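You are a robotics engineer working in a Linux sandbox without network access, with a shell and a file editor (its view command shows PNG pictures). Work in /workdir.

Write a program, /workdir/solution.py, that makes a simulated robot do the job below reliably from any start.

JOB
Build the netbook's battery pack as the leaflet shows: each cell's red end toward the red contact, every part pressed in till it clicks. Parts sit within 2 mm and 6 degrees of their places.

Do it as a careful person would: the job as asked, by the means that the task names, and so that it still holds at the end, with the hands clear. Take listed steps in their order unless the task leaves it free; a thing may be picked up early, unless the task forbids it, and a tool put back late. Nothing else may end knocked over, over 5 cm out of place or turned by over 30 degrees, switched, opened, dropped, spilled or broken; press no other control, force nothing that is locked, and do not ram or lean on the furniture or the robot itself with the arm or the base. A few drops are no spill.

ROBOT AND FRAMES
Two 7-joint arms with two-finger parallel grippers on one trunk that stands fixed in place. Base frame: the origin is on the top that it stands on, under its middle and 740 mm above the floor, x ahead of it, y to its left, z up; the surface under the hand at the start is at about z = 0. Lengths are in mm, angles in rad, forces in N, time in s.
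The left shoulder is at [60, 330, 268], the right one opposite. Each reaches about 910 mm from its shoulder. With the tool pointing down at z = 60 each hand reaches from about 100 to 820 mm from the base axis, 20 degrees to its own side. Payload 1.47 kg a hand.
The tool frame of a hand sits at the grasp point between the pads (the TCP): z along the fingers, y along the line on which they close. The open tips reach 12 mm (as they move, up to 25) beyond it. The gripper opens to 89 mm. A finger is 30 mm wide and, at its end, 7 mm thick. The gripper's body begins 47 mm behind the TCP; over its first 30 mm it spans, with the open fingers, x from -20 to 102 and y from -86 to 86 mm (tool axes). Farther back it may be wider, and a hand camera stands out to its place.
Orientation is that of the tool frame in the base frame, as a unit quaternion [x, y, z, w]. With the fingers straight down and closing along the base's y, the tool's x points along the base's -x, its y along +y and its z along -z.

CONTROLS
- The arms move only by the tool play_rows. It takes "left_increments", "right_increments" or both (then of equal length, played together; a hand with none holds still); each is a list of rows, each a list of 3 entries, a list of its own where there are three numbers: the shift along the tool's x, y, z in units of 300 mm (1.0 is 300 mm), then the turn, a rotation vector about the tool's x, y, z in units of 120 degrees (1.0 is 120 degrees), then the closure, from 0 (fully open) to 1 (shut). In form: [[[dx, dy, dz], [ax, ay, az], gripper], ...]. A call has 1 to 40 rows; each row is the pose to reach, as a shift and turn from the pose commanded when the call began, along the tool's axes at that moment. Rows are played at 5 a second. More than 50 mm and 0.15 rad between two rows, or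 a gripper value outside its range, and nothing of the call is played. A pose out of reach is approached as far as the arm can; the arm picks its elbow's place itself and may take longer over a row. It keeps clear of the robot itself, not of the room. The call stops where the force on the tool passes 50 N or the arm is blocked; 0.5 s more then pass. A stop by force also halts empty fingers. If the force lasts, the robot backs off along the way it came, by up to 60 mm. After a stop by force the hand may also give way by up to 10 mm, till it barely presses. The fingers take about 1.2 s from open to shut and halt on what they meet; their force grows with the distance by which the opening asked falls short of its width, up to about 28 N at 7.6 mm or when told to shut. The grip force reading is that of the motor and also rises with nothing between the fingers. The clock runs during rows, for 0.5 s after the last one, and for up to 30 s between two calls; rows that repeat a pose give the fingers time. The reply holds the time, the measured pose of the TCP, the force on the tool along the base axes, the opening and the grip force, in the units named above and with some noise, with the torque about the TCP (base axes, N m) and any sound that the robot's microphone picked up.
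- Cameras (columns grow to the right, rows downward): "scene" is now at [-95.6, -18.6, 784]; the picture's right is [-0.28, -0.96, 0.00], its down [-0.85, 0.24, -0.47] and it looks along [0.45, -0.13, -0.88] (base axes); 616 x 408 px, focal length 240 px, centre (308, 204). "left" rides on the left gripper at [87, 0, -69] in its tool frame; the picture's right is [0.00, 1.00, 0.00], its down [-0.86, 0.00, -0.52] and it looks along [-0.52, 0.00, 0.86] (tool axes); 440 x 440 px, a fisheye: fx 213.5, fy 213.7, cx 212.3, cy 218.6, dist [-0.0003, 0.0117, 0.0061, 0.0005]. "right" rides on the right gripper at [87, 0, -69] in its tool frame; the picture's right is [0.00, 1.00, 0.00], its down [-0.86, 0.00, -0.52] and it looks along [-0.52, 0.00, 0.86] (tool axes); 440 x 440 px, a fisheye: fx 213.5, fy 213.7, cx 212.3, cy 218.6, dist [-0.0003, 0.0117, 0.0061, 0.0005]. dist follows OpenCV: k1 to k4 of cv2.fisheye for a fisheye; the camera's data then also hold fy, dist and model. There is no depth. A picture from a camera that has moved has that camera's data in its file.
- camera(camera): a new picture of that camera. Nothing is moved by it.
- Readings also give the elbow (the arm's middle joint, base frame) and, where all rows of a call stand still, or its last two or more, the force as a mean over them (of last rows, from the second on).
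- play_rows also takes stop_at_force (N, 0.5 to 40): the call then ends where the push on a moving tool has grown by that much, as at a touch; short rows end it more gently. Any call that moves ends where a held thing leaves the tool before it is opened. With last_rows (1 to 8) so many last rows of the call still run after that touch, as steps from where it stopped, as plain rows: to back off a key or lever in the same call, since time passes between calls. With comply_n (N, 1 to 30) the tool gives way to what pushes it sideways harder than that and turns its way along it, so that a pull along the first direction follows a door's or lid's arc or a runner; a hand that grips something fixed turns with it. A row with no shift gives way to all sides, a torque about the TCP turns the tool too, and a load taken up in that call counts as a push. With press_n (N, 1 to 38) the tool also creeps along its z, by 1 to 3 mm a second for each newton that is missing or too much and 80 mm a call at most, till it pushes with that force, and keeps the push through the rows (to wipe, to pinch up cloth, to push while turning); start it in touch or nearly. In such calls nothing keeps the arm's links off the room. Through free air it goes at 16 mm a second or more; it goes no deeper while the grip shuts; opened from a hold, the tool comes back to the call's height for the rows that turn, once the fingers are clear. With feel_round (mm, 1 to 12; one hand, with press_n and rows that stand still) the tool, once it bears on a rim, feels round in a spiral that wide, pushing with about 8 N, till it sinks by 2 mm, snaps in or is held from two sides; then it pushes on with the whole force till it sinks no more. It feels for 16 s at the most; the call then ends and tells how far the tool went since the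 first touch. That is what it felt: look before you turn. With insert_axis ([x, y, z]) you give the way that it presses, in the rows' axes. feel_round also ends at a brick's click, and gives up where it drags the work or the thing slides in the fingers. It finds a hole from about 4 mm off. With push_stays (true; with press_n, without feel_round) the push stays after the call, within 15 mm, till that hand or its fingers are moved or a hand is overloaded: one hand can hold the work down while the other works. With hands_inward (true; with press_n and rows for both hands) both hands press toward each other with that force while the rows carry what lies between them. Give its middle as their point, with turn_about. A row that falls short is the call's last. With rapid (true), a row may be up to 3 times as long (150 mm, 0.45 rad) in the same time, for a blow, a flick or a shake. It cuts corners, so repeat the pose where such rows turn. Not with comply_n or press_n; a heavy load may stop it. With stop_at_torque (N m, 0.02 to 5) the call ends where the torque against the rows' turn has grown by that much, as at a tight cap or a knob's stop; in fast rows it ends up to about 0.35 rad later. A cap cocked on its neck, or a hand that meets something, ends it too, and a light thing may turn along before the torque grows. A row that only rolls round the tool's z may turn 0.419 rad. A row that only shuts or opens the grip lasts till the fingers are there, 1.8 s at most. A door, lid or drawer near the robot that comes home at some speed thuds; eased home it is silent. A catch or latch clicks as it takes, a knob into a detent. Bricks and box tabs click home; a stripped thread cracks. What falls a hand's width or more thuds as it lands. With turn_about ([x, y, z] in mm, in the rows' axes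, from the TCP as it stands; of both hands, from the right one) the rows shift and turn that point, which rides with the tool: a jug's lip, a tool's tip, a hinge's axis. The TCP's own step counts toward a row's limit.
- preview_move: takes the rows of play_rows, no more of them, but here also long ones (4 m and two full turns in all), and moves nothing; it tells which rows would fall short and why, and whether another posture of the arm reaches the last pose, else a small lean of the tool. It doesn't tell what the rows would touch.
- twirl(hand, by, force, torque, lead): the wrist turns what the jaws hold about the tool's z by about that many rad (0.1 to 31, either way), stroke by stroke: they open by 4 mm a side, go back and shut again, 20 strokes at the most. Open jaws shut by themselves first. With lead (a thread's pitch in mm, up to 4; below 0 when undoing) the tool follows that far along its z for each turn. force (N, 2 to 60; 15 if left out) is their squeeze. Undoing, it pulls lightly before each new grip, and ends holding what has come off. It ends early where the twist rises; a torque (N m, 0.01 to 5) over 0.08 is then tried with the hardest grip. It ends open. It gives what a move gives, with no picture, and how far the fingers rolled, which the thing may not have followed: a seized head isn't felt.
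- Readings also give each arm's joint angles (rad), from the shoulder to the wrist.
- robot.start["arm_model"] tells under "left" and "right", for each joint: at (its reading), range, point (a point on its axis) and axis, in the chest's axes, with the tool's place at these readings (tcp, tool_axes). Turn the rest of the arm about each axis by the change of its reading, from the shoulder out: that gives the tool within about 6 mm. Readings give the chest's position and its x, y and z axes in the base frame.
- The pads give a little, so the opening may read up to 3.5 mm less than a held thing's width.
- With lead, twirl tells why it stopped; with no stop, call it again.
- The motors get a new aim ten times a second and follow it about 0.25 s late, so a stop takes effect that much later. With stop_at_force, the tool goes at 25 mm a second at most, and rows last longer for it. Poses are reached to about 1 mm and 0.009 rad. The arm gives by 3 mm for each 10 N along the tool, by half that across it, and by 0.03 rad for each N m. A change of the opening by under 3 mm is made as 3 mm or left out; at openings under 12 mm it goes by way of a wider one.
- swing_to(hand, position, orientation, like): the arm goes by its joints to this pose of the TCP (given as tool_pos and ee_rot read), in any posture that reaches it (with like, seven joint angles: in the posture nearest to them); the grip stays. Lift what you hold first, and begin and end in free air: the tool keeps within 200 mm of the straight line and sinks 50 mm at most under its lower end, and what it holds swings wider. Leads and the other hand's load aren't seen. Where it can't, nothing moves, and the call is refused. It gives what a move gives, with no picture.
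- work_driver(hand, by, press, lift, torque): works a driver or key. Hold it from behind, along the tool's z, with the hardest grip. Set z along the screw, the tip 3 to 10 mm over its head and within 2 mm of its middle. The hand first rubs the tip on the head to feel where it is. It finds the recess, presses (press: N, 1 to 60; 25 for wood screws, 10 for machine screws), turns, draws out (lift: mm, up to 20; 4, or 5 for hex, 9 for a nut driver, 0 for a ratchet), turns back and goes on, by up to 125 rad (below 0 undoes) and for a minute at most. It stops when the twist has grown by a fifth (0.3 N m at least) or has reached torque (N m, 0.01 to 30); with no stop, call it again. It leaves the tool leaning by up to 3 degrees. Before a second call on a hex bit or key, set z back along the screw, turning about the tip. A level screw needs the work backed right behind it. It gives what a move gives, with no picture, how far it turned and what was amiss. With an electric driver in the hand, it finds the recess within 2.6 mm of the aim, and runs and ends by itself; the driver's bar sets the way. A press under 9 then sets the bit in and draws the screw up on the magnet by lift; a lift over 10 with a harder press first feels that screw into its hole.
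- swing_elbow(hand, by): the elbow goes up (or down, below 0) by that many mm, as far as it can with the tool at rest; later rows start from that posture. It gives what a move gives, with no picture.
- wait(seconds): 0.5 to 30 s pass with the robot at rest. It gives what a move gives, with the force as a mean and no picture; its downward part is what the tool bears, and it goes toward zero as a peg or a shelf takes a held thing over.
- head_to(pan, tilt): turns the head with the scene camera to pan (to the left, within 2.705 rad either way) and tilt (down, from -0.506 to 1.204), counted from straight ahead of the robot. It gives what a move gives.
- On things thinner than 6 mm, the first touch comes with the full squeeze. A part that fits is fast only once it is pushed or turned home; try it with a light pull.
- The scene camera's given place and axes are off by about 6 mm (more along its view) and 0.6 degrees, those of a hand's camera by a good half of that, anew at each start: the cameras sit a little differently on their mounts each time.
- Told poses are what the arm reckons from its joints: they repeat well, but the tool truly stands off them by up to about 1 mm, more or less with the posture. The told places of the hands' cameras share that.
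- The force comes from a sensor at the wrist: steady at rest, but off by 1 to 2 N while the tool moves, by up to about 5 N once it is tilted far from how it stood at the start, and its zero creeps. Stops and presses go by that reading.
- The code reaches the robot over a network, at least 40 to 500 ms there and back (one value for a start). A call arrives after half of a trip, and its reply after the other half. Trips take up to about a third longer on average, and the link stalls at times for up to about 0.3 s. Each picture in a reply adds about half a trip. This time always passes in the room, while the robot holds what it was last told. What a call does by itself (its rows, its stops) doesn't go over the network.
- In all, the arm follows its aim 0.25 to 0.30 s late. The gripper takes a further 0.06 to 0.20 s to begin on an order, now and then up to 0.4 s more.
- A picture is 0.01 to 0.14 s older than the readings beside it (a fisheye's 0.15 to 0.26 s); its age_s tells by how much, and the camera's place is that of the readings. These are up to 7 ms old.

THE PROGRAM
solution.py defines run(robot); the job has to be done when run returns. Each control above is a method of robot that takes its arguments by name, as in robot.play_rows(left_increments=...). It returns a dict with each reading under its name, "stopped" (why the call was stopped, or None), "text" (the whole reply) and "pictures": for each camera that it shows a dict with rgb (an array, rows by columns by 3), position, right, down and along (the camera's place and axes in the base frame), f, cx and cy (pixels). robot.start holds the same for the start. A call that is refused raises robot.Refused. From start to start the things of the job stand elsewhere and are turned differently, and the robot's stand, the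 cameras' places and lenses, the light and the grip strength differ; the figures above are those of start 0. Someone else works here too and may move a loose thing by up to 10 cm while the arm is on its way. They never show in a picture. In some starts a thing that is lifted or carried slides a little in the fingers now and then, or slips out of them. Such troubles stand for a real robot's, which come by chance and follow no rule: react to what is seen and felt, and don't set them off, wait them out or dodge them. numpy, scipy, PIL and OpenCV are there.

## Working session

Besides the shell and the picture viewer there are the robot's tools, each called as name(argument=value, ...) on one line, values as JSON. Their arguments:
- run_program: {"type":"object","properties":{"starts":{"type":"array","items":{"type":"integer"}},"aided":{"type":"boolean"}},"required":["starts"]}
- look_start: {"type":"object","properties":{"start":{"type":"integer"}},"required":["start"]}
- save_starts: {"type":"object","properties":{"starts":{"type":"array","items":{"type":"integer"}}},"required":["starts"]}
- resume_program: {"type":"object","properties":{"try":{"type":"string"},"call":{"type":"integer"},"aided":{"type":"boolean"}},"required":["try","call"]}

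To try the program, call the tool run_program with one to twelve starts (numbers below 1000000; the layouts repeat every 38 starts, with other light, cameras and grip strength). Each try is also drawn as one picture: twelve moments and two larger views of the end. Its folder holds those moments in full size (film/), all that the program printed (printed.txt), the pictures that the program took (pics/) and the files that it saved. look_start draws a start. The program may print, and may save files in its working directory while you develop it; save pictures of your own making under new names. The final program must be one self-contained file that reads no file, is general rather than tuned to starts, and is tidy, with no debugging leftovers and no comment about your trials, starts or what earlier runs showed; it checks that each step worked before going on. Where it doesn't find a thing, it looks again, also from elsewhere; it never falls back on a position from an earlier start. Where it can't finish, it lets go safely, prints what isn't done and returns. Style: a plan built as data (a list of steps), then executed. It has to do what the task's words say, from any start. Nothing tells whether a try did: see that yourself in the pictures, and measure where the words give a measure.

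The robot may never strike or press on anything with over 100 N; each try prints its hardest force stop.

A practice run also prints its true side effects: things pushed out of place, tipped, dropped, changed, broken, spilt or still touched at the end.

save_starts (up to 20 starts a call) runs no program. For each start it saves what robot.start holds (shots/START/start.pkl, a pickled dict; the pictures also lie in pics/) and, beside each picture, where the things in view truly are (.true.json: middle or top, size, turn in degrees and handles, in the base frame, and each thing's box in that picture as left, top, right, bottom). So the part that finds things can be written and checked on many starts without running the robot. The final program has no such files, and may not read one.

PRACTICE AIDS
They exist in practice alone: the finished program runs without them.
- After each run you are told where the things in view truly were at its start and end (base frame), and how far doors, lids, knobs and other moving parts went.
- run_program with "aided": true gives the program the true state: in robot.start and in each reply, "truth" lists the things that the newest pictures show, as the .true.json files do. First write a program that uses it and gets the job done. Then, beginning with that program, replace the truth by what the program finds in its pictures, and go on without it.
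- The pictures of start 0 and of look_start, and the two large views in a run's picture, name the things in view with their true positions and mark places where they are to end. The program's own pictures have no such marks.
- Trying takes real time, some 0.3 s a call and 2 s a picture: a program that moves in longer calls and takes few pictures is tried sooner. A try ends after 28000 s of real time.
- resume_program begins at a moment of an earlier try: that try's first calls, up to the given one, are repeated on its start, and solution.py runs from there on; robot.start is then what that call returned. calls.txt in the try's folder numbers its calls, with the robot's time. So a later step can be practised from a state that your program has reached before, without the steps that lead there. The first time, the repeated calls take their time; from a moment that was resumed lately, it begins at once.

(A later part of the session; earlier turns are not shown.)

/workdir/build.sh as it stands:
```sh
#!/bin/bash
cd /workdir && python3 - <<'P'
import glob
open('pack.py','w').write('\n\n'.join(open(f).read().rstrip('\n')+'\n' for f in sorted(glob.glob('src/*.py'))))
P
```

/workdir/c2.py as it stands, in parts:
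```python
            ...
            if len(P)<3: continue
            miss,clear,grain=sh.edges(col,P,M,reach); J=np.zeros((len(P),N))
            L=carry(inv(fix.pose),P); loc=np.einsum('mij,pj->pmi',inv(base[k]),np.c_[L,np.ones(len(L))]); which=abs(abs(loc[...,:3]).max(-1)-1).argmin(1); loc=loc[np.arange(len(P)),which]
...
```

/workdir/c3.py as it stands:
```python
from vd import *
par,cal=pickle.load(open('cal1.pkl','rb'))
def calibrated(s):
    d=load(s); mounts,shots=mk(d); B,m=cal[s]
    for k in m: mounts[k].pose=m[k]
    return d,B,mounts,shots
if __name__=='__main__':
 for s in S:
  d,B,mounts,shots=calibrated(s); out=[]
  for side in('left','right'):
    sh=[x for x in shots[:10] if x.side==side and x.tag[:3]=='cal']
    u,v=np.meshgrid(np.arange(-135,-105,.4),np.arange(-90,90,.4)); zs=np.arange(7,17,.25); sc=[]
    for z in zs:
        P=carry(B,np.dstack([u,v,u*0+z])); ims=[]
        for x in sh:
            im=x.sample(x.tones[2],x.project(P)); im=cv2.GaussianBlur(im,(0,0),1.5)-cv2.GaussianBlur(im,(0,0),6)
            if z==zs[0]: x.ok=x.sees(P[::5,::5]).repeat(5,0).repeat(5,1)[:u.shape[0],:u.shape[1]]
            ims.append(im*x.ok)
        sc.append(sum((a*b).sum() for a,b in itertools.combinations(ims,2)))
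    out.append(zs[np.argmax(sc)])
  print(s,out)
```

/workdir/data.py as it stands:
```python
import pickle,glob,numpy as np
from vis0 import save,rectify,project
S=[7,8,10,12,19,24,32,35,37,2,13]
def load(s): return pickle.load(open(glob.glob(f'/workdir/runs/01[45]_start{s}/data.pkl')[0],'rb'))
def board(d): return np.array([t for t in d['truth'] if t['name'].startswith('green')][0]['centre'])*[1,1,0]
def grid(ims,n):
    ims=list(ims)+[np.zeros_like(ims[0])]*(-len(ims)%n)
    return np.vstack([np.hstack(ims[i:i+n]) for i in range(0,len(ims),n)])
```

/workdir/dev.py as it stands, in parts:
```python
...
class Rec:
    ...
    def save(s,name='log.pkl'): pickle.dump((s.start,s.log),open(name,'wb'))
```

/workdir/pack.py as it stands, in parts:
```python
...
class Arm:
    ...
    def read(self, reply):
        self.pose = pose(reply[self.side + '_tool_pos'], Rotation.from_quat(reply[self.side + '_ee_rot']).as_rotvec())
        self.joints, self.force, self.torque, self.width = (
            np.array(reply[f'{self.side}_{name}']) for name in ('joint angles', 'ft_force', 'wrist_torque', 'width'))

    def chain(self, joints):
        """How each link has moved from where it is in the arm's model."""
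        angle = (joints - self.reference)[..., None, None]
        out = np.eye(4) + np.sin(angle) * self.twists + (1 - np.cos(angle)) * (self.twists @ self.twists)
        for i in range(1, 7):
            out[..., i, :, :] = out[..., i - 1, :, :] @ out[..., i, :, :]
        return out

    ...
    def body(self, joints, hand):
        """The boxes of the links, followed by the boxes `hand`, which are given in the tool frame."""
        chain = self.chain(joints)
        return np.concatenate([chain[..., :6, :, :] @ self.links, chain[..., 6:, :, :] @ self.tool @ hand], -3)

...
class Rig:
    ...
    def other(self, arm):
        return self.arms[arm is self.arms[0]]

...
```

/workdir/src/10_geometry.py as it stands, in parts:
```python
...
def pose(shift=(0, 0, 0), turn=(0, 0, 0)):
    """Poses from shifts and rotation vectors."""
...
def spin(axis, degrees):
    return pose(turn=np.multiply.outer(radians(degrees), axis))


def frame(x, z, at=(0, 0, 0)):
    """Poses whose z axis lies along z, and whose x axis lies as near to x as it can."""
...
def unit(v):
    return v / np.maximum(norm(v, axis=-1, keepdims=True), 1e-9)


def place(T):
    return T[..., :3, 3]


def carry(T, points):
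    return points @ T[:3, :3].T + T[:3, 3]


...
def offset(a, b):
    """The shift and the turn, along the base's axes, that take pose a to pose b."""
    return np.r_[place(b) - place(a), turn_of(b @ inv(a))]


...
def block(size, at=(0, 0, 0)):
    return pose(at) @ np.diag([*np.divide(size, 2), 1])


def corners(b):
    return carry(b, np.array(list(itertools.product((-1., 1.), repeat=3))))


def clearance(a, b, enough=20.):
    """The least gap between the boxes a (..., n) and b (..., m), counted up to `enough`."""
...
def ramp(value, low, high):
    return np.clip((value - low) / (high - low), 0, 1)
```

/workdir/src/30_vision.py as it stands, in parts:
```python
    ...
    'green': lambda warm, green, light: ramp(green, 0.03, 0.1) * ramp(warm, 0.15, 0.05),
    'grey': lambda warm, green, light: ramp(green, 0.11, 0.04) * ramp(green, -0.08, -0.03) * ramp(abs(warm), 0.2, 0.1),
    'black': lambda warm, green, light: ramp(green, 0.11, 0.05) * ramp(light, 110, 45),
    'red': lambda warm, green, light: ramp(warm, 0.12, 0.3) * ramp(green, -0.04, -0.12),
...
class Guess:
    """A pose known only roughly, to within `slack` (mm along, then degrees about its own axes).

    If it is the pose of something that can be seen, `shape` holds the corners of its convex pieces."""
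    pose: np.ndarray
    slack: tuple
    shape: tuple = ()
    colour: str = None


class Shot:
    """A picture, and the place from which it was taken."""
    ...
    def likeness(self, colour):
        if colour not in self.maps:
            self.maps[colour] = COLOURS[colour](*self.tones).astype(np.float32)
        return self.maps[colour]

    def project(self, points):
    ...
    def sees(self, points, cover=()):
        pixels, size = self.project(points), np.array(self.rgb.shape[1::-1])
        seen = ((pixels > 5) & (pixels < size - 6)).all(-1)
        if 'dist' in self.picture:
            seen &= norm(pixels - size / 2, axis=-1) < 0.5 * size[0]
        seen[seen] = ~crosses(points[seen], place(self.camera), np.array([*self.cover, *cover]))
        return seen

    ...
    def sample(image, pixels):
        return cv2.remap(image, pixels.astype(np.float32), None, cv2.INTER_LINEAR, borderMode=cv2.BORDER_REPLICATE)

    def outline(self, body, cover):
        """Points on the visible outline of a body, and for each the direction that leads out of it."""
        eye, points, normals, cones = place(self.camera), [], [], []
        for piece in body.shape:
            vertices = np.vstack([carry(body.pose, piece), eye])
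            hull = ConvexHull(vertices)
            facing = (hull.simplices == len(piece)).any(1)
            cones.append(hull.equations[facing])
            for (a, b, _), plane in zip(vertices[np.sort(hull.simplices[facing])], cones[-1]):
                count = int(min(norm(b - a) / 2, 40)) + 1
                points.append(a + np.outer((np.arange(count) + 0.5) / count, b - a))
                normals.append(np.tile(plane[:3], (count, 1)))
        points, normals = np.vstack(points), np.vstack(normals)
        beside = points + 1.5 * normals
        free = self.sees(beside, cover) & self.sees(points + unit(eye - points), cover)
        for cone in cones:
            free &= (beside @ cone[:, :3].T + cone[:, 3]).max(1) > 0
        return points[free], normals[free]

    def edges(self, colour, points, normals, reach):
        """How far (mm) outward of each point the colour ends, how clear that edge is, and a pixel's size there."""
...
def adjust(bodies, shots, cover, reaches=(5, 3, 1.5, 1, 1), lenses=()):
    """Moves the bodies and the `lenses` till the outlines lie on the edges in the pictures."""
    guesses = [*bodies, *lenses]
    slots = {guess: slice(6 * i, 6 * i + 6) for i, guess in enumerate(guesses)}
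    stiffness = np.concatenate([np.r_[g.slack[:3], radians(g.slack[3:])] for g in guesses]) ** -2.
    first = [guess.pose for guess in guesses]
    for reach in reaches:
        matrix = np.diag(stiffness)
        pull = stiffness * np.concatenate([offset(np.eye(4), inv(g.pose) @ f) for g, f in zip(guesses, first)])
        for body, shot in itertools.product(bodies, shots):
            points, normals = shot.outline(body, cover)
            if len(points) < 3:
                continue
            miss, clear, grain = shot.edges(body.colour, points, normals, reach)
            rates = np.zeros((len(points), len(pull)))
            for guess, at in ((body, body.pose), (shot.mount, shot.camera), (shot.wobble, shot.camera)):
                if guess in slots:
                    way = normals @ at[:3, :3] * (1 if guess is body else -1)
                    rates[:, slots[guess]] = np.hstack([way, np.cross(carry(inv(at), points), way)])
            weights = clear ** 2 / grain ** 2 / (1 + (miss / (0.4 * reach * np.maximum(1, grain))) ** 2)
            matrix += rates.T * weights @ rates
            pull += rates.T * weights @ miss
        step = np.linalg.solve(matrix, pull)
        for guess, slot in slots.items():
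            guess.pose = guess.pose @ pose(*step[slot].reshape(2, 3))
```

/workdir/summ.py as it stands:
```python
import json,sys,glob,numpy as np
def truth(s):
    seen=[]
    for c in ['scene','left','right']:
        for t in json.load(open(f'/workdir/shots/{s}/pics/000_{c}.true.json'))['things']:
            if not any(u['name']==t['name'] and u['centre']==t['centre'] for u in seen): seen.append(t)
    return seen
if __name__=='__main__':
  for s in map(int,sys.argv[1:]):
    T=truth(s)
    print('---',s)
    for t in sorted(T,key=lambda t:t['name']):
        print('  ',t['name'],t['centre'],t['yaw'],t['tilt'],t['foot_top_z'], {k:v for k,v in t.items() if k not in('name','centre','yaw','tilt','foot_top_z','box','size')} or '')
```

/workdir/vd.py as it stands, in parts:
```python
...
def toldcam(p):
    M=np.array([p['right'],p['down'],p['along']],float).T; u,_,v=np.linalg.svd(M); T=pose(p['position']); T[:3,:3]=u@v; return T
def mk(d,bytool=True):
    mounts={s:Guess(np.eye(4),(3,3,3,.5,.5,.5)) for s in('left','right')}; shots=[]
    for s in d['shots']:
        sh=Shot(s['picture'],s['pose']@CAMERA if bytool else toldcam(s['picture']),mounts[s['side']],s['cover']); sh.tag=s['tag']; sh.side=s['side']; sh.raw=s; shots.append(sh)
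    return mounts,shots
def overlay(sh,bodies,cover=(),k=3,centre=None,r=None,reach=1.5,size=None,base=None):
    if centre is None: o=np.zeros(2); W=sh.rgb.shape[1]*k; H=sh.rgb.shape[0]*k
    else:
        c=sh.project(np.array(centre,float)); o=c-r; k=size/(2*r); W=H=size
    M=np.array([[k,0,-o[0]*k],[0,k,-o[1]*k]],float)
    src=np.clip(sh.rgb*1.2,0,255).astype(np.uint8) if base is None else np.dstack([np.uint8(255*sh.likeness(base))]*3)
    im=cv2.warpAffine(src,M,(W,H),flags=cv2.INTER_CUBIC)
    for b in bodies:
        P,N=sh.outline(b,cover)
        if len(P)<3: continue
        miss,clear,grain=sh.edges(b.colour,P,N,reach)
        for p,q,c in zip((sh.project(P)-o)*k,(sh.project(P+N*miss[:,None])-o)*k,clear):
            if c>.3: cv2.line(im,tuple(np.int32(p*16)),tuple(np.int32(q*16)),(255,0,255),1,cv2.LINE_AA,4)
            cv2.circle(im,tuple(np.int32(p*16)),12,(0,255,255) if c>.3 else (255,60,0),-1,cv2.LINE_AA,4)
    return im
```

```bash
cd /workdir
cat > src/20_things.py <<'E'
# ------------------------------------------------------------------------------------ things

def dots(xs, ys, zs):
    return np.array(list(itertools.product(xs, ys, zs)), float)


def rod(length, radius):
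    return np.array([carry(spin(X, a), np.array([s * length / 2, radius, 0])) for a in range(0, 360, 15) for s in (1, -1)])


FLIPS = np.array([np.eye(4), spin(Z, 180), spin(X, 180), spin(Y, 180)])


@dataclass(eq=False)
class Kind:
    """A kind of part. Its x axis runs along it, y goes through its faces, and z is up once it is seated."""
    name: str
    size: tuple
    colour: str
    solid: np.ndarray       # the corners of the convex body that has this colour
    mark: tuple = None      # a colour, and points that have it: this tells which way round the part is

    @property
    def box(self):
        return block(self.size)

    @property
    def thin(self):
        return self.size[1] < 10


def contact(colour):
    return Kind(f'{colour} contact', (41, 5, 19), colour, corners(block((41, 4.6, 19))))


BLACK, RED, LINK = contact('black'), contact('red'), contact('yellow')
CIRCUIT = Kind('protection board', (110, 7, 19), 'circuit', corners(box(-55, 55, 1, 3.5, -9.5, 9.5)),
               ('white', dots((38, 42, 46), (-2, -1), (8,))))
CONNECTOR = Kind('blade connector', (34, 7, 19), 'blue', corners(block((34, 7, 19))),
                 ('blue', dots(range(-12, 13, 2), (-3.5, 3.5), (-4, -7))))
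CELL = Kind('cell', (65, 18, 18), 'cell', rod(65, 9), ('red', dots((25, 28), (0,), (0,))))
LID = Kind('lid', (232, 58, 14), 'grey', corners(box(-116, 116, -29, 29, 6.9, 7)),
           ('grey', dots(range(68, 90, 3), (-8, 0, 8), (7,))))


@dataclass(eq=False)
class Thing:
    kind: Kind
    pose: np.ndarray

    @property
    def box(self):
        return self.pose @ self.kind.box


# The fixtures and the furniture, in the frame of the work board: on the table, under the board's middle.
BOARD_TOP = 12.
BOARD = box(-150, 150, -380, 380, 0, BOARD_TOP)
NEST_MIDDLE = pose((-10, 0, 0))
NEST = NEST_MIDDLE @ np.array([box(s * 30, s * 37.7, -45.1, 45.1, 12, 20) for s in (1, -1)]
                              + [box(-22.1, 22.1, s * 117, s * 124.7, 12, 20) for s in (1, -1)])
HOLDERS = np.array([block((47.4, 12.8, 9), (75, y, 16.5)) for y in (170, 220, 270, 320)]
                   + [block((14.4, 117.4, 8.6), (-15, 245, 16.3)), block((14.4, 41.4, 8.6), (-85, 245, 16.3))])
CRADLES = np.array([block((20.6, 51.4, 8), (x, y, 16)) for x in (85, 10, -65) for y in (-195, -299.5)])
ROOM = np.array([box(-900, 900, -1500, 1500, -100, 0), BOARD,
                 pose((165, 0, 0)) @ spin(Y, 20) @ box(0, 100, -290, 290, 0, 290),     # the leaflet
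                 box(380, 500, -1500, 1500, 0, 1500), box(-900, 900, 628, 700, 0, 1500),  # the walls
                 box(-900, 900, -900, -630, 0, 280)])                                  # the next bench
POLE = box(-130, 55, -55, 55, 0, 900)
SHELL = np.array([box(-29.2, 29.2, -116, 116, 12, 23)]
                 + [box(-25, 25, s * 110.5, s * 113.7, 12, 33.2) for s in (1, -1)])


def tops(boxes):
    """The top faces of upright boxes, as thin convex pieces."""
    return [corners(b @ box(-1, 1, -1, 1, 0.98, 1)) for b in boxes]


class Bench:
    """What is known of the scene."""

    def __init__(self):
        self.board = self.shell = None
        self.things = []

    def clutter(self, but=()):
        """Everything that stands on the table or the work board."""
        loose = [t.box for t in self.things if t not in but]
        return np.array([*self.board @ np.concatenate([HOLDERS, CRADLES, NEST]), *self.shell @ SHELL, *loose])

    def boxes(self, but=()):
        return np.array([*self.board @ ROOM, POLE, *self.clutter(but)])

    def ground(self, points):
        """The height of the work board or the table under the points."""
        return BOARD_TOP * (abs(carry(inv(self.board @ BOARD), points)[..., :2]) < 1).all(-1)

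    def parking(self, arm):
        return frame(X, -Z, carry(self.board, np.array([50, np.sign(arm.shoulder[1]) * 370, 230])))
E
python3 - <<'E'
s=open('src/30_vision.py').read()
s=s.replace("""    'grey': lambda warm, green, light: ramp(green, 0.11, 0.04) * ramp(green, -0.08, -0.03) * ramp(abs(warm), 0.2, 0.1),
""","""    'grey': lambda warm, green, light: ramp(np.hypot(green, warm / 2), 0.11, 0.05) * ramp(light, 50, 130),
    'white': lambda warm, green, light: ramp(np.hypot(green, warm / 3), 0.12, 0.07) * ramp(light, 60, 200),
""")
s=s.replace("""`shape` holds the corners of its convex pieces.\"\"\"
    pose: np.ndarray
    slack: tuple
    shape: tuple = ()
    colour: str = None
""","""`shape` lists its colours, each with the convex
    pieces that have it.\"\"\"
    pose: np.ndarray
    slack: tuple
    shape: dict = None
""")
s=s.replace('''    def outline(self, body, cover):
        """Points on the visible outline of a body, and''','''    def outline(self, body, colour, cover):
        """Points on the visible outline of a body's pieces of one colour, and''').replace("for piece in body.shape:","for piece in body.shape[colour]:")
s=s.replace("""        for body, shot in itertools.product(bodies, shots):
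            points, normals = shot.outline(body, cover)""","""        for body, colour, shot in ((b, c, s) for b in bodies for c in b.shape for s in shots):
            points, normals = shot.outline(body, colour, cover)""").replace("shot.edges(body.colour,","shot.edges(colour,")
s+='''

def support(body, shots, cover):
    """How well the pictures bear out a body's outline, from 0 to 1."""
    total, weight = 0., 5.
    for colour, shot in itertools.product(body.shape, shots):
        points, normals = shot.outline(body, colour, cover)
        if len(points):
            pixels = shot.project(points)
            way = shot.project(points + normals) - pixels
            like = shot.sample(shot.likeness(colour), pixels[:, None] + unit(way)[:, None] * [[-2], [-1], [1], [2]])
            total += (like @ [0.5, 0.5, -0.5, -0.5]) @ norm(way, axis=1)
            weight += norm(way, axis=1).sum()
    return total / weight


def rectangles(view, size, band, turns):
    """For each pixel of a view, how well a rectangle fits there, and at which of the turns it fits best."""
    half = int(norm(size) / 2 + band) + 1
    along, across = np.mgrid[-half:half + 1, -half:half + 1]
    scores = []
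    for turn in radians(turns):
        depth = np.minimum(size[0] / 2 - abs(along * np.cos(turn) + across * np.sin(turn)),
                           size[1] / 2 - abs(across * np.cos(turn) - along * np.sin(turn)))
        inside, outside = (depth > 0) & (depth < band), (depth < 0) & (depth > -band)
        scores.append(cv2.filter2D(view, -1, inside / inside.sum() - outside / outside.sum()))
    return np.max(scores, 0), turns[np.argmax(scores, 0)]


def find_board(shot):
    """The work board's pose, roughly."""
    points = dots(np.arange(-50, 800, 5), np.arange(-800, 800, 5), [BOARD_TOP]).reshape(170, 320, 3)
    view = shot.sample(shot.likeness('green'), shot.project(points))
    scores, turns = rectangles(view, 2 * BOARD.diagonal()[:2] / 5, 5, np.arange(-20, 21, 2))
    best = np.unravel_index(scores.argmax(), scores.shape)
    return pose(points[best] * (1, 1, 0)) @ spin(Z, turns[best]) if scores[best] > 0.2 else None


def sightings(kind, shot, bench, region, cover):
    """Yields (score, place, turn) for what may be a part of this kind, within a region (x0, x1, y0, y1)."""
    length, width, height = sorted(kind.size, reverse=True)
    grain = 1.5 if width < 30 else 3
    xs, ys = (np.arange(low - length / 2, high + length / 2, grain) for low, high in np.reshape(region, (2, 2)))
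    points = np.stack(np.meshgrid(xs, ys, 0., indexing='ij'), -1)[:, :, 0]
    points[..., 2] = bench.ground(points) + (height / 2 if kind is CELL else height)
    coarse = points[::3, ::3]
    steep = unit(place(shot.camera) - coarse)[..., 2] > 0.55
    steep[steep] = shot.sees(coarse[steep], cover)
    seen = steep.repeat(3, 0).repeat(3, 1)[:len(xs), :len(ys)]
    view = shot.sample(shot.likeness(kind.colour), shot.project(points)) * seen
    scores, turns = rectangles(view, np.array([length, width]) / grain, 7 / grain if kind is CIRCUIT else 4.5 / grain,
                               np.arange(0, 180, min(12, 600 / length)))
    peaks = (scores == cv2.dilate(scores, np.ones((9, 9)))) & (scores > 0.2)
    return zip(scores[peaks], points[peaks], turns[peaks])


def rests(kind, spot, turn, eye, bench):
    """The ways in which a part may rest that was seen at this spot."""
    lying = spin(Z, turn) @ (spin(X, 90) if kind.thin else np.eye(4))
    ground, height = bench.ground(spot), min(kind.size)
    ways = [(lying, ground + height / 2, (5, 0.3, 5, 0.7, 10, 0.7) if kind.thin else (5, 5, 0.3, 0.7, 0.7, 10)),
            (lying, (ground + BOARD_TOP + height) / 2, (5, 5, 5, 0.1 if kind is CELL else 15, 15, 15))]
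    if kind.thin:
        ways.append((spin(Z, turn), ground + kind.size[2] / 2, (5, 5, 0.3, 0.7, 0.7, 10)))
    return [Guess(pose(eye + (spot - eye) * (z - eye[2]) / (spot[2] - eye[2])) @ way, slack, {kind.colour: [kind.solid]})
            for way, z, slack in ways]


def find(kind, shots, bench, region, known, count=1):
    """The parts of a kind that the pictures show, as (support, thing), apart from the `known` things."""
    but = [t for t in bench.things if t not in known]
    cover = bench.clutter(but)
    tall = np.array([POLE, *bench.shell @ SHELL, *(t.box for t in known)])
    seen = sorted(((*s, shot) for shot in shots for s in sightings(kind, shot, bench, region, tall)), key=lambda s: -s[0])
    groups = [[Guess(bench.board @ pose((*h[:2, 3], 24.5)) @ spin(Z, turn), (1, 1, 0.3, 2, 1, 2), {kind.colour: [kind.solid]})
               for turn in 90 * (h[1, 1] > h[0, 0]) + np.array([0, 180])]
              for h in HOLDERS if kind.thin and abs(2 * h.diagonal()[:2].max() - kind.size[0] - 7) < 2]
    tried = []
    for _, spot, turn, shot in seen:
        if len(tried) < 2 * count + 4 and all(norm(spot - other) > 10 for other in tried):
            tried.append(spot)
            groups.append(rests(kind, spot, turn, place(shot.camera), bench))
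    found = []
    for guess in itertools.chain(*groups):
        views = [s for s in shots if s.sees(place(guess.pose)[None])[0]]
        views = sorted(views, key=lambda s: norm(place(s.camera - guess.pose)))[:4]
        adjust([guess], views, cover, (7, 5, 3, 2, 1))
        found.append((support(guess, views, cover) - 0.03 * (min(guess.slack[4:]) > 10), Thing(kind, guess.pose)))
    best = []
    for score, thing in sorted(found, key=lambda f: -f[0]):
        if all(clearance(thing.box[None], other.box[None]) > -3 for other in [*known, *(b[1] for b in best)]):
            best.append((score, thing))
    return best[:count + 1]
'''
open('src/30_vision.py','w').write(s)
s=open('vd.py').read()
s=s.replace("(3,3,3,.5,.5,.5)","(2.5,2.5,6,.35,.35,.35)").replace("""    for b in bodies:
        P,N=sh.outline(b,cover)""","""    for b,col in ((b,c) for b in bodies for c in b.shape):
        P,N=sh.outline(b,col,cover)""").replace("sh.edges(b.colour,","sh.edges(col,")
open('vd.py','w').write(s)
E
./build.sh
cat > c4.py <<'E'
from vd import *
import sys,time
from summ import truth
err=[]
for s in range(38):
    st=pickle.load(open(f'shots/{s}/start.pkl','rb')); p=st['pictures']['scene']
    b=find_board(Shot(p,toldcam(p),Guess(np.eye(4),0),[])); t=[t for t in truth(s) if t['name'].startswith('green')][0]['centre']
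    err.append(offset(pose((t[0],t[1],0)),b)[[0,1,5]]*[1,1,57.3])
print(np.array(err).T)
E
time python3 c4.py
```

```text
[[  0.   0. -10.  10.   0.   5.   0. -15.  -5. -10.  10.   5.   0.  15.   0.   0.   5.   5.   0.   0.   0.   0.   0.  -5.  -5.   0.  10.   0.   0.   5.  -5.  10.  -5.  10. -10.   5.   0. -10.]
 [ 10.  -5.  -5.   5.   0.   5.  -5.   0.   0.   0.  -5.   0. -10.   0.   0.  -5.  10.  -5.   5.   0. -10. -10.   5. -10.  10.   0.   5.  -5.   5. -10.   0. -10.  -5.  10.  10.   5.   0.   5.]
 [  0.   0.   0.   0.   0.   0.   0.   0.   0.   0.   0.   0.   0.   0.   0.   0.   0.   0.   0.   0.   0.   0.   0.   0.   0.   0.   0.   0.   0.   0.   0.   0.   0.   0.   0.   0.   0.   0.]]
real	0m5.504s
user	0m5.441s
sys	0m0.216s
```

```bash
cd /workdir && cat >> src/30_vision.py <<'E'


def calibrate(shots, board):
    """Finds the cameras' places on the hands from their pictures of the fixtures; gives the board's pose."""
    mounts = list({shot.mount: 0 for shot in shots})
    guess = Guess(board, (20, 20, 0.01, 0.01, 0.01, 2), {'green': tops([BOARD])})
    adjust([guess], shots, (), (35, 25, 15, 10, 6, 4), mounts)
    guess.shape['grey'] = tops([*NEST_MIDDLE @ SHELL, *NEST, *HOLDERS])
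    adjust([guess], shots, (), (6, 4, 3, 2), mounts)
    adjust([guess], shots, (), (1.5, 1, 1), mounts + [shot.wobble for shot in shots])
    return guess.pose, support(guess, shots, ())
E
python3 - <<'E'
s=open('/workdir/src/30_vision.py').read()
s=s.replace("    first = [guess.pose for guess in guesses]\n","").replace("inv(g.pose) @ f) for g, f in zip(guesses, first)])","inv(g.pose) @ g.prior) for g in guesses])")
s=s.replace("""    shape: dict = None
""","""    shape: dict = None

    def __post_init__(self):
        self.prior = self.pose
""")
open('/workdir/src/30_vision.py','w').write(s)
E
./build.sh; cat > c5.py <<'E'
from vd import *
import sys,time
sc=[1,1,1,1e3,1e3,1e3]; out={}
rng=np.random.default_rng(0)
for s in S:
    d=load(s); mounts,shots=mk(d); t=time.time()
    B,sup=calibrate(shots[:10],pose(board(d)+[*rng.choice([-17,17],2),0])@spin(Z,1))
    print(s,round(sup,2),(offset(pose(board(d)),B)*sc)[[0,1,5]],*[offset(np.eye(4),m.pose)*sc for m in mounts.values()],round(time.time()-t,1))
    out[s]=(B,{k:m.pose for k,m in mounts.items()})
pickle.dump((None,out),open('cal1.pkl','wb'))
E
export OMP_NUM_THREADS=1 OPENBLAS_NUM_THREADS=1; python3 c5.py
cat > c6.py <<'E'
from c3 import *
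import sys,time
KINDS=[(LID,1,'battery lid'),(CELL,6,'lithium cell'),(CONNECTOR,1,'blade connector'),(LINK,2,'link contact'),(RED,1,'red contact'),(BLACK,1,'black contact'),(CIRCUIT,1,'protection board')]
out={}
for s in map(int,sys.argv[1:]) if sys.argv[1:] else S:
    d,B,mounts,shots=calibrated(s); shots=shots[:10]; bench=Bench(); bench.board=B; bench.shell=B@NEST_MIDDLE; t0=time.time()
    region=(20,B[0,3]+185,B[1,3]-520,B[1,3]+500); line=''
    for kind,n,name in KINDS:
        f=find(kind,shots,bench,region,list(bench.things),n)
        T=np.array([t['centre'] for t in d['truth'] if t['name']==name])
        bench.things+=[t for _,t in f[:n]]
        line+=' | '+name[:4]+' '+' '.join(f"{'(' if i>=n else ''}{sc:.2f}"+(f"/{e:.0f}" if (e:=norm(T-place(t.pose),axis=1).min())>2.5 and i<n else '') for i,(sc,t) in enumerate(f))
    print(s,f'{time.time()-t0:.0f}s',line,flush=True); out[s]=[(t.kind.name,t.pose) for t in bench.things]
    pickle.dump(out[s],open(f'/tmp/found{s}.pkl','wb'))
E
python3 c6.py
```

```text
7 0.66 [ 0.05 -0.39 -1.83] [-0.01 -2.5   6.7  -6.18  3.57  2.04] [ 1.39 -1.99 -5.34 -8.11  1.96  0.43] 1.2
8 0.69 [-0.01 -0.09  0.23] [ 4.03  1.84 12.91 -1.42 -1.01 -0.23] [ 0.57  2.04  8.14 -7.64  0.21  0.27] 1.2
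10 0.66 [ 0.09 -0.09  0.09] [-0.08  4.44 -0.92 -1.11  0.41  1.41] [ 0.21 -0.75  2.81  0.71 -3.43  5.64] 1.4
12 0.66 [-0.21 -0.1  -0.22] [ 1.57  2.38  9.06 -2.95  5.41  5.17] [ 3.06 -0.78  6.03 -4.85  2.6  -3.86] 1.2
19 0.68 [-0.22 -0.07 -0.78] [-2.13  1.19 -2.82 -2.46 -4.71 -1.89] [ 0.57  2.72  3.44 -0.77  6.43 -1.32] 1.2
24 0.7 [-0.14  0.08  0.22] [-0.93 -1.5  -1.09  2.35  5.07  8.59] [ 0.96  2.74 -0.2  -5.6  -6.39 -0.  ] 1.2
32 0.68 [0.   0.06 0.88] [ 0.26 -3.29 -6.58 -3.31 -1.96  0.88] [ 3.78 -0.61  8.31  2.51  4.4   2.49] 1.2
35 0.72 [-0.06  0.36 -0.96] [-1.13  0.29 -1.66 -1.11  2.79 -0.55] [ 1.01  4.86  0.52 -2.13  4.45  2.13] 1.2
37 0.67 [-0.39  0.02  0.76] [-2.46  0.88 -5.43 -3.95 -6.93 -2.26] [-2.42 -0.07 -1.79  0.6  -1.33  2.25] 1.2
2 0.66 [-0.3  -0.04 -0.15] [  1.53   2.51  -3.28 -10.36   6.1    3.09] [ 1.73 -2.55  3.31 -1.74 -2.51 -3.6 ] 1.2
13 0.66 [-0.31  0.06  0.94] [ 0.38 -3.99 -5.48 -5.27 -0.98  2.54] [ 0.8   0.81  2.25 -3.94 -2.27 -1.56] 1.4
7 38s  | batt 0.68 (0.35 | lith 0.77 0.71 0.70 0.64 0.63 0.62 (0.40 | blad 0.50 (0.00 | link 0.78 0.78 (0.77 | red  0.58 (0.21 | blac 0.48 (0.27 | prot 0.70 (0.49
8 36s  | batt 0.69 (0.40 | lith 0.75 0.75 0.73 0.71/8 0.66 0.66/3 (0.43 | blad 0.63 (0.00 | link 0.78 0.57/6 (0.17 | red  0.65 (0.00 | blac 0.65 (0.34 | prot 0.69/3 (0.45
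10 36s  | batt 0.72 (0.35 | lith 0.70 0.65 0.65 0.63 0.62 0.60 (0.31 | blad 0.43 (0.08 | link 0.72/3 0.48 (0.28 | red  0.35 (0.11 | blac 0.56 (0.21 | prot 0.71 (0.48
12 34s  | batt 0.66 (0.34 | lith 0.69 0.64/5 0.60 0.57 0.56 0.54/173 (0.41 | blad 0.51 (0.00 | link 0.67 0.46 (0.26 | red  0.59/3 (0.35 | blac 0.51 (0.22 | prot 0.71 (0.56
19 36s  | batt 0.67 (0.37 | lith 0.68 0.68 0.67 0.67 0.60/3 0.60/4 (0.24 | blad 0.60 (0.00 | link 0.73 0.67 (0.42 | red  0.44/7 (0.00 | blac 0.34 (0.24 | prot 0.64 (0.52
24 38s  | batt 0.66 (0.34 | lith 0.71 0.71 0.70 0.67 0.66/3 0.62 (0.38 | blad 0.49 (0.04 | link 0.77 0.74 (0.18 | red  0.64/4 (0.40 | blac 0.56 (0.24 | prot 0.65 (0.55
32 35s  | batt 0.76 (0.38 | lith 0.72 0.71 0.69 0.69/5 0.61 0.60 (0.33 | blad 0.64 (-0.02 | link 0.85 0.70 (0.23 | red  0.56/4 (0.06 | blac 0.64 (0.62 | prot 0.72/3 (0.21
35 33s  | batt 0.77 (0.34 | lith 0.75 0.73 0.71 0.71/3 0.64/3 0.56 (0.29 | blad 0.45 (0.00 | link 0.67 0.67/4 (0.29 | red  0.60 (0.03 | blac 0.53 (0.26 | prot 0.76 (0.32
37 34s  | batt 0.68 (0.44 | lith 0.71 0.67 0.65 0.63 0.62 0.56/5 (0.44 | blad 0.48 (0.00 | link 0.74 0.72 (0.33 | red  0.64 (0.00 | blac 0.55 (0.26 | prot 0.63 (0.47
2 33s  | batt 0.68 (0.43 | lith 0.71 0.68/4 0.66 0.62/3 0.61 0.61 (0.47 | blad 0.40 (0.00 | link 0.75 0.60 (0.35 | red  0.56 (0.17 | blac 0.38/13 (0.27 | prot 0.67/3 (0.57
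13 33s  | batt 0.75 (0.27 | lith 0.74 0.69 0.69 0.67/3 0.63/6 0.53/9 (0.25 | blad 0.52 (0.00 | link 0.80 0.62 (0.02 | red  0.39 (0.00 | blac 0.55 (0.31 | prot 0.41/145 (0.34
```

```bash
cd /workdir && cat > c7.py <<'E'
from c3 import *
import sys
K={k.name:k for k in(LID,CELL,CONNECTOR,LINK,RED,BLACK,CIRCUIT)}
ims=[]
for s in map(int,sys.argv[1:]):
    d,B,mounts,shots=calibrated(s); bench=Bench(); bench.board=B; bench.shell=B@NEST_MIDDLE
    bench.things=[Thing(K[n],p) for n,p in pickle.load(open(f'/tmp/found{s}.pkl','rb'))]
    for t in bench.things:
        T=np.array([u['centre'] for u in d['truth']]); e=norm(T-place(t.pose),axis=1); 
        if e.min()<2.6: continue
        print(s,t.kind.name,place(t.pose),T[e.argmin()],t.pose[2,:3])
        views=sorted([x for x in shots[:10] if x.sees(place(t.pose)[None])[0]],key=lambda x:norm(place(x.camera-t.pose)))[:2]
        for x in (views*2)[:2]: ims.append(overlay(x,[Guess(t.pose,0,{t.kind.colour:[t.kind.solid]})],bench.clutter([t]),centre=place(t.pose),r=t.kind.size[0]*.4+15,size=220))
save('/tmp/a.png',grid(ims,8))
E
python3 c7.py 8 10 12 19 24 32 35 37 2 13
```

```text
8 cell [ 463.58 -284.03   28.37] [ 466. -284.   21.] [ 0.23 -0.    0.97]
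8 cell [ 349.33 -292.45   27.42] [ 349. -290.   26.] [0.09 0.   1.  ]
8 yellow contact [491.85 229.41  14.71] [496. 230.  11.] [-0.01  0.78 -0.63]
8 protection board [348.1  274.73  17.65] [348. 275.  15.] [-0.04  0.99 -0.14]
10 yellow contact [422.91  54.75  14.57] [420.  53.  15.] [-0.01  1.    0.  ]
12 cell [ 320.97 -455.39   25.74] [ 322. -453.   21.] [0.28 0.   0.96]
12 cell [ 151.8  -423.33   20.92] [ 322. -453.   21.] [0. 0. 1.]
12 red contact [385.17 275.46  12.45] [383. 276.  15.] [-0.01  0.92  0.39]
19 cell [ 172.67 -260.45   18.44] [ 175. -261.   17.] [-0.44 -0.01  0.9 ]
19 cell [ 484.97 -371.91   22.06] [ 482. -369.   21.] [ 0.14 -0.    0.99]
19 red contact [493.27 357.81  13.09] [496. 364.  12.] [ 0.28  0.76 -0.59]
24 red contact [292.81 356.87  11.41] [293. 356.  15.] [-0.04  0.87  0.49]
32 cell [ 216.63 -387.98   25.43] [ 216. -386.   21.] [0.24 0.01 0.97]
32 red contact [488.47 274.26  11.02] [487. 273.  15.] [-0.07  0.92  0.38]
32 protection board [435.13 206.92  17.65] [435. 207.  15.] [-0.02  1.    0.1 ]
35 cell [ 141.67 -196.21   20.78] [ 144. -195.   21.] [-0.01 -0.    1.  ]
35 cell [ 375.21 -242.77   26.12] [ 374. -240.   26.] [ 0.09 -0.    1.  ]
35 yellow contact [428.33 142.47  14.48] [426. 139.  15.] [ 0.01  1.   -0.01]
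37 cell [ 409.85 -519.7    26.02] [ 409. -521.   21.] [0.25 0.01 0.97]
2 cell [ 223.92 -403.66   21.45] [ 227. -402.   21.] [ 0.07 -0.    1.  ]
2 cell [ 425.33 -238.69   24.01] [ 424. -240.   26.] [-0.13 -0.01  0.99]
2 black contact [417.91 161.05  14.02] [416. 148.  15.] [ 0.04  0.82 -0.57]
2 protection board [439.29 202.76  17.86] [440. 203.  15.] [-0.02  1.    0.09]
13 cell [ 350.79 -341.25   31.86] [ 349. -340.   26.] [0.21 0.01 0.98]
13 cell [ 193.02 -323.27   19.08] [ 202. -322.   21.] [0.2  0.02 0.98]
13 protection board [258.74 228.39  12.93] [325. 100.  25.] [-0.02  0.76  0.64]
```

View /tmp/a.png

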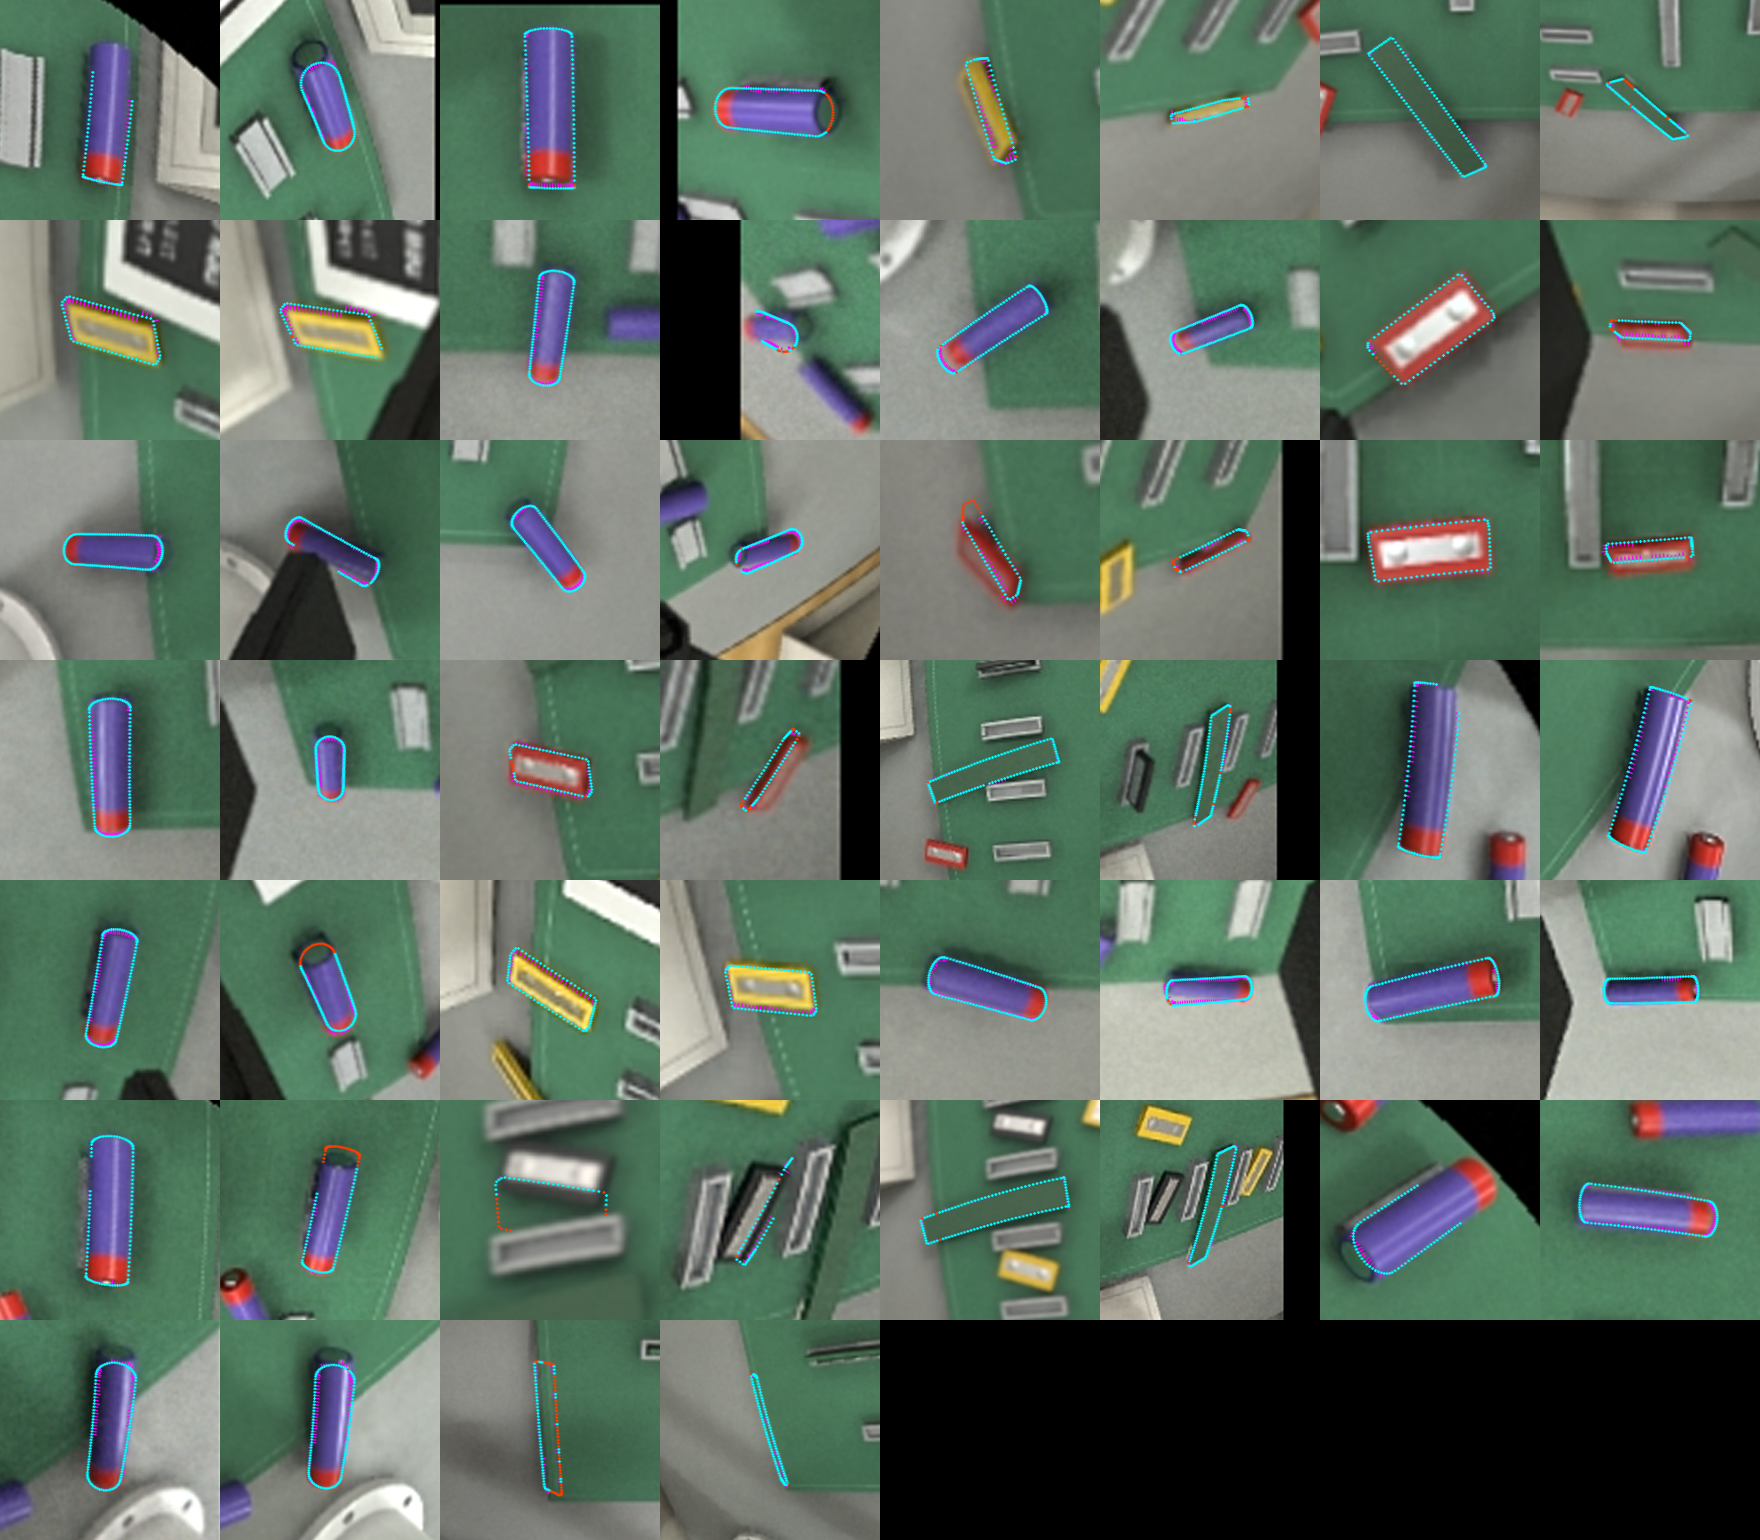

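```bash
cd /workdir && cat > c8.py <<'E'
from c3 import *
import sys
ims=[]
def crop(im,c,r,size=220):
    k=size/2/r; return cv2.warpAffine(im,np.array([[k,0,size/2-c[0]*k],[0,k,size/2-c[1]*k]]),(size,size),flags=cv2.INTER_LINEAR)
name,col=sys.argv[1:3]
for s in map(int,sys.argv[3:]):
    d,B,mounts,shots=calibrated(s)
    for x in shots:
        if x.tag.startswith(name):
            c=x.project(np.array(eval(x.tag.split('|')[1]))); r=100 if name[0]=='p' else 50
            ims.append(crop(np.uint8(np.clip(x.rgb*2,0,255)),c,r))
            w,g,l=x.tones; ims.append(crop(np.uint8(np.clip(np.dstack([128+w*1500,g*900,l*0+100]),0,255)),c,r))
            ims.append(crop(np.dstack([np.uint8(255*x.likeness(col))]*3),c,r))
save('/tmp/a.png',grid(ims,6))
E
python3 c8.py protection circuit 13 7 32 2 8 19
```

```text
(no output)
```

View /tmp/a.png

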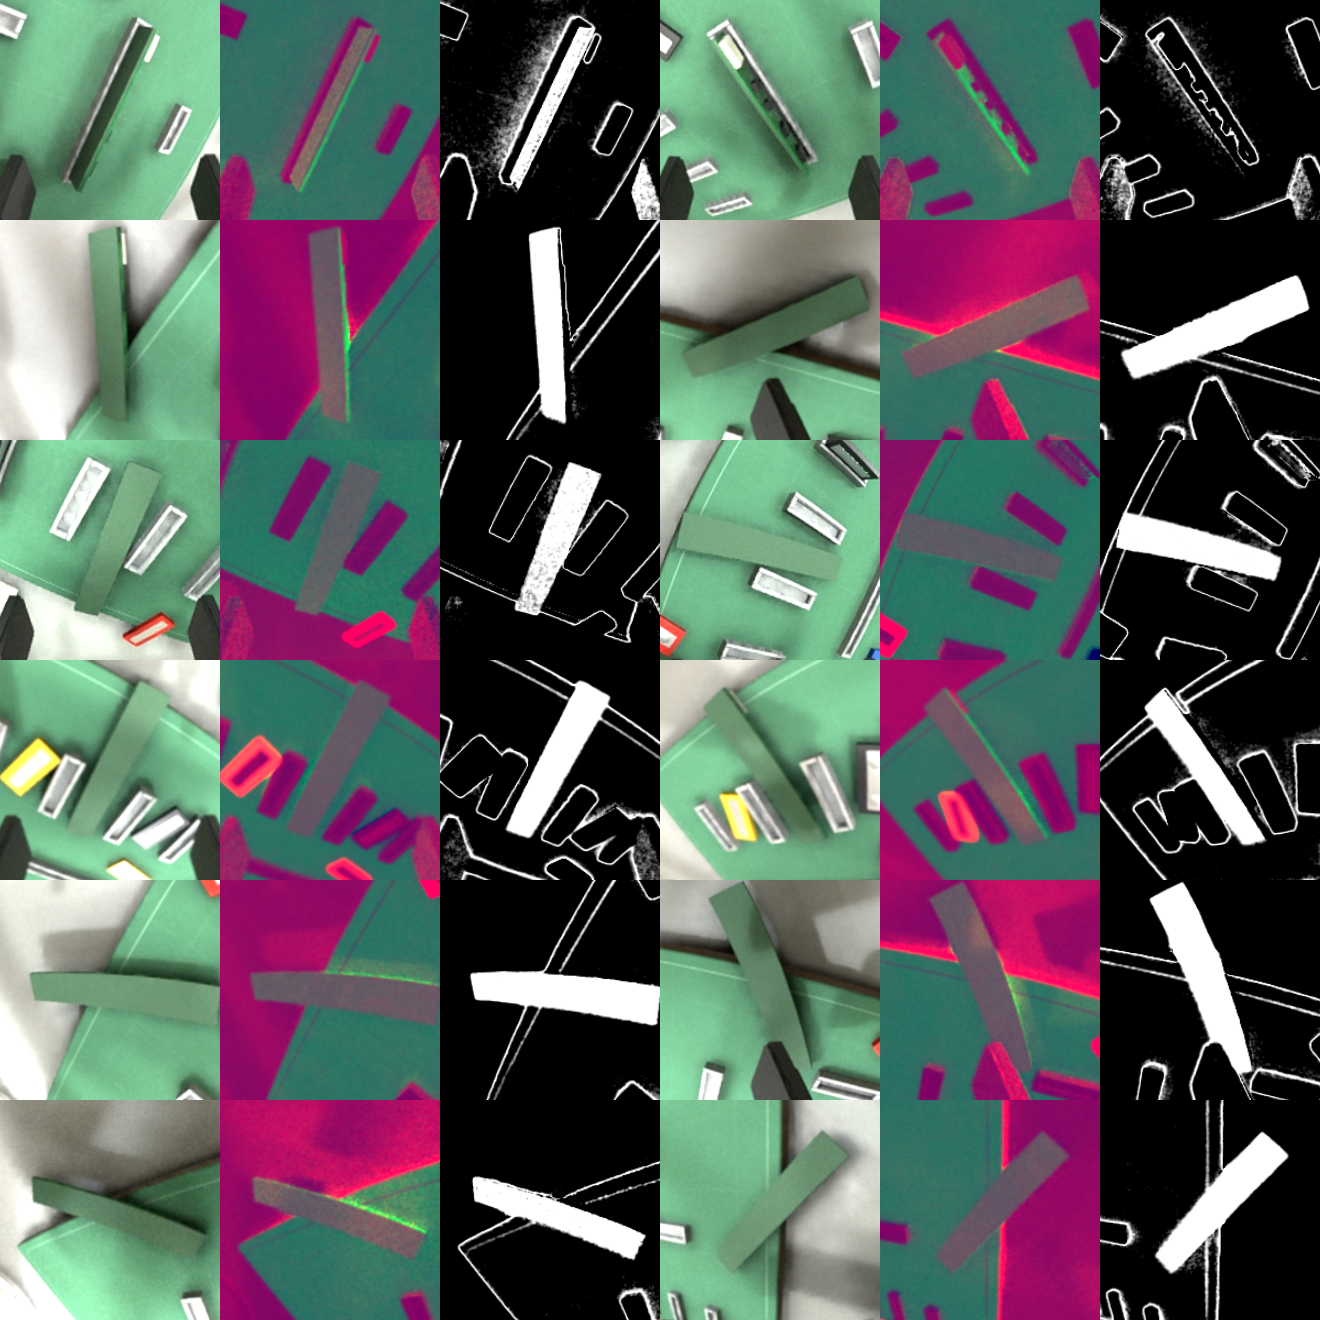

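```bash
cd /workdir && python3 c8.py black black 13 7 32 2 8 19
```

```text
(no output)
```

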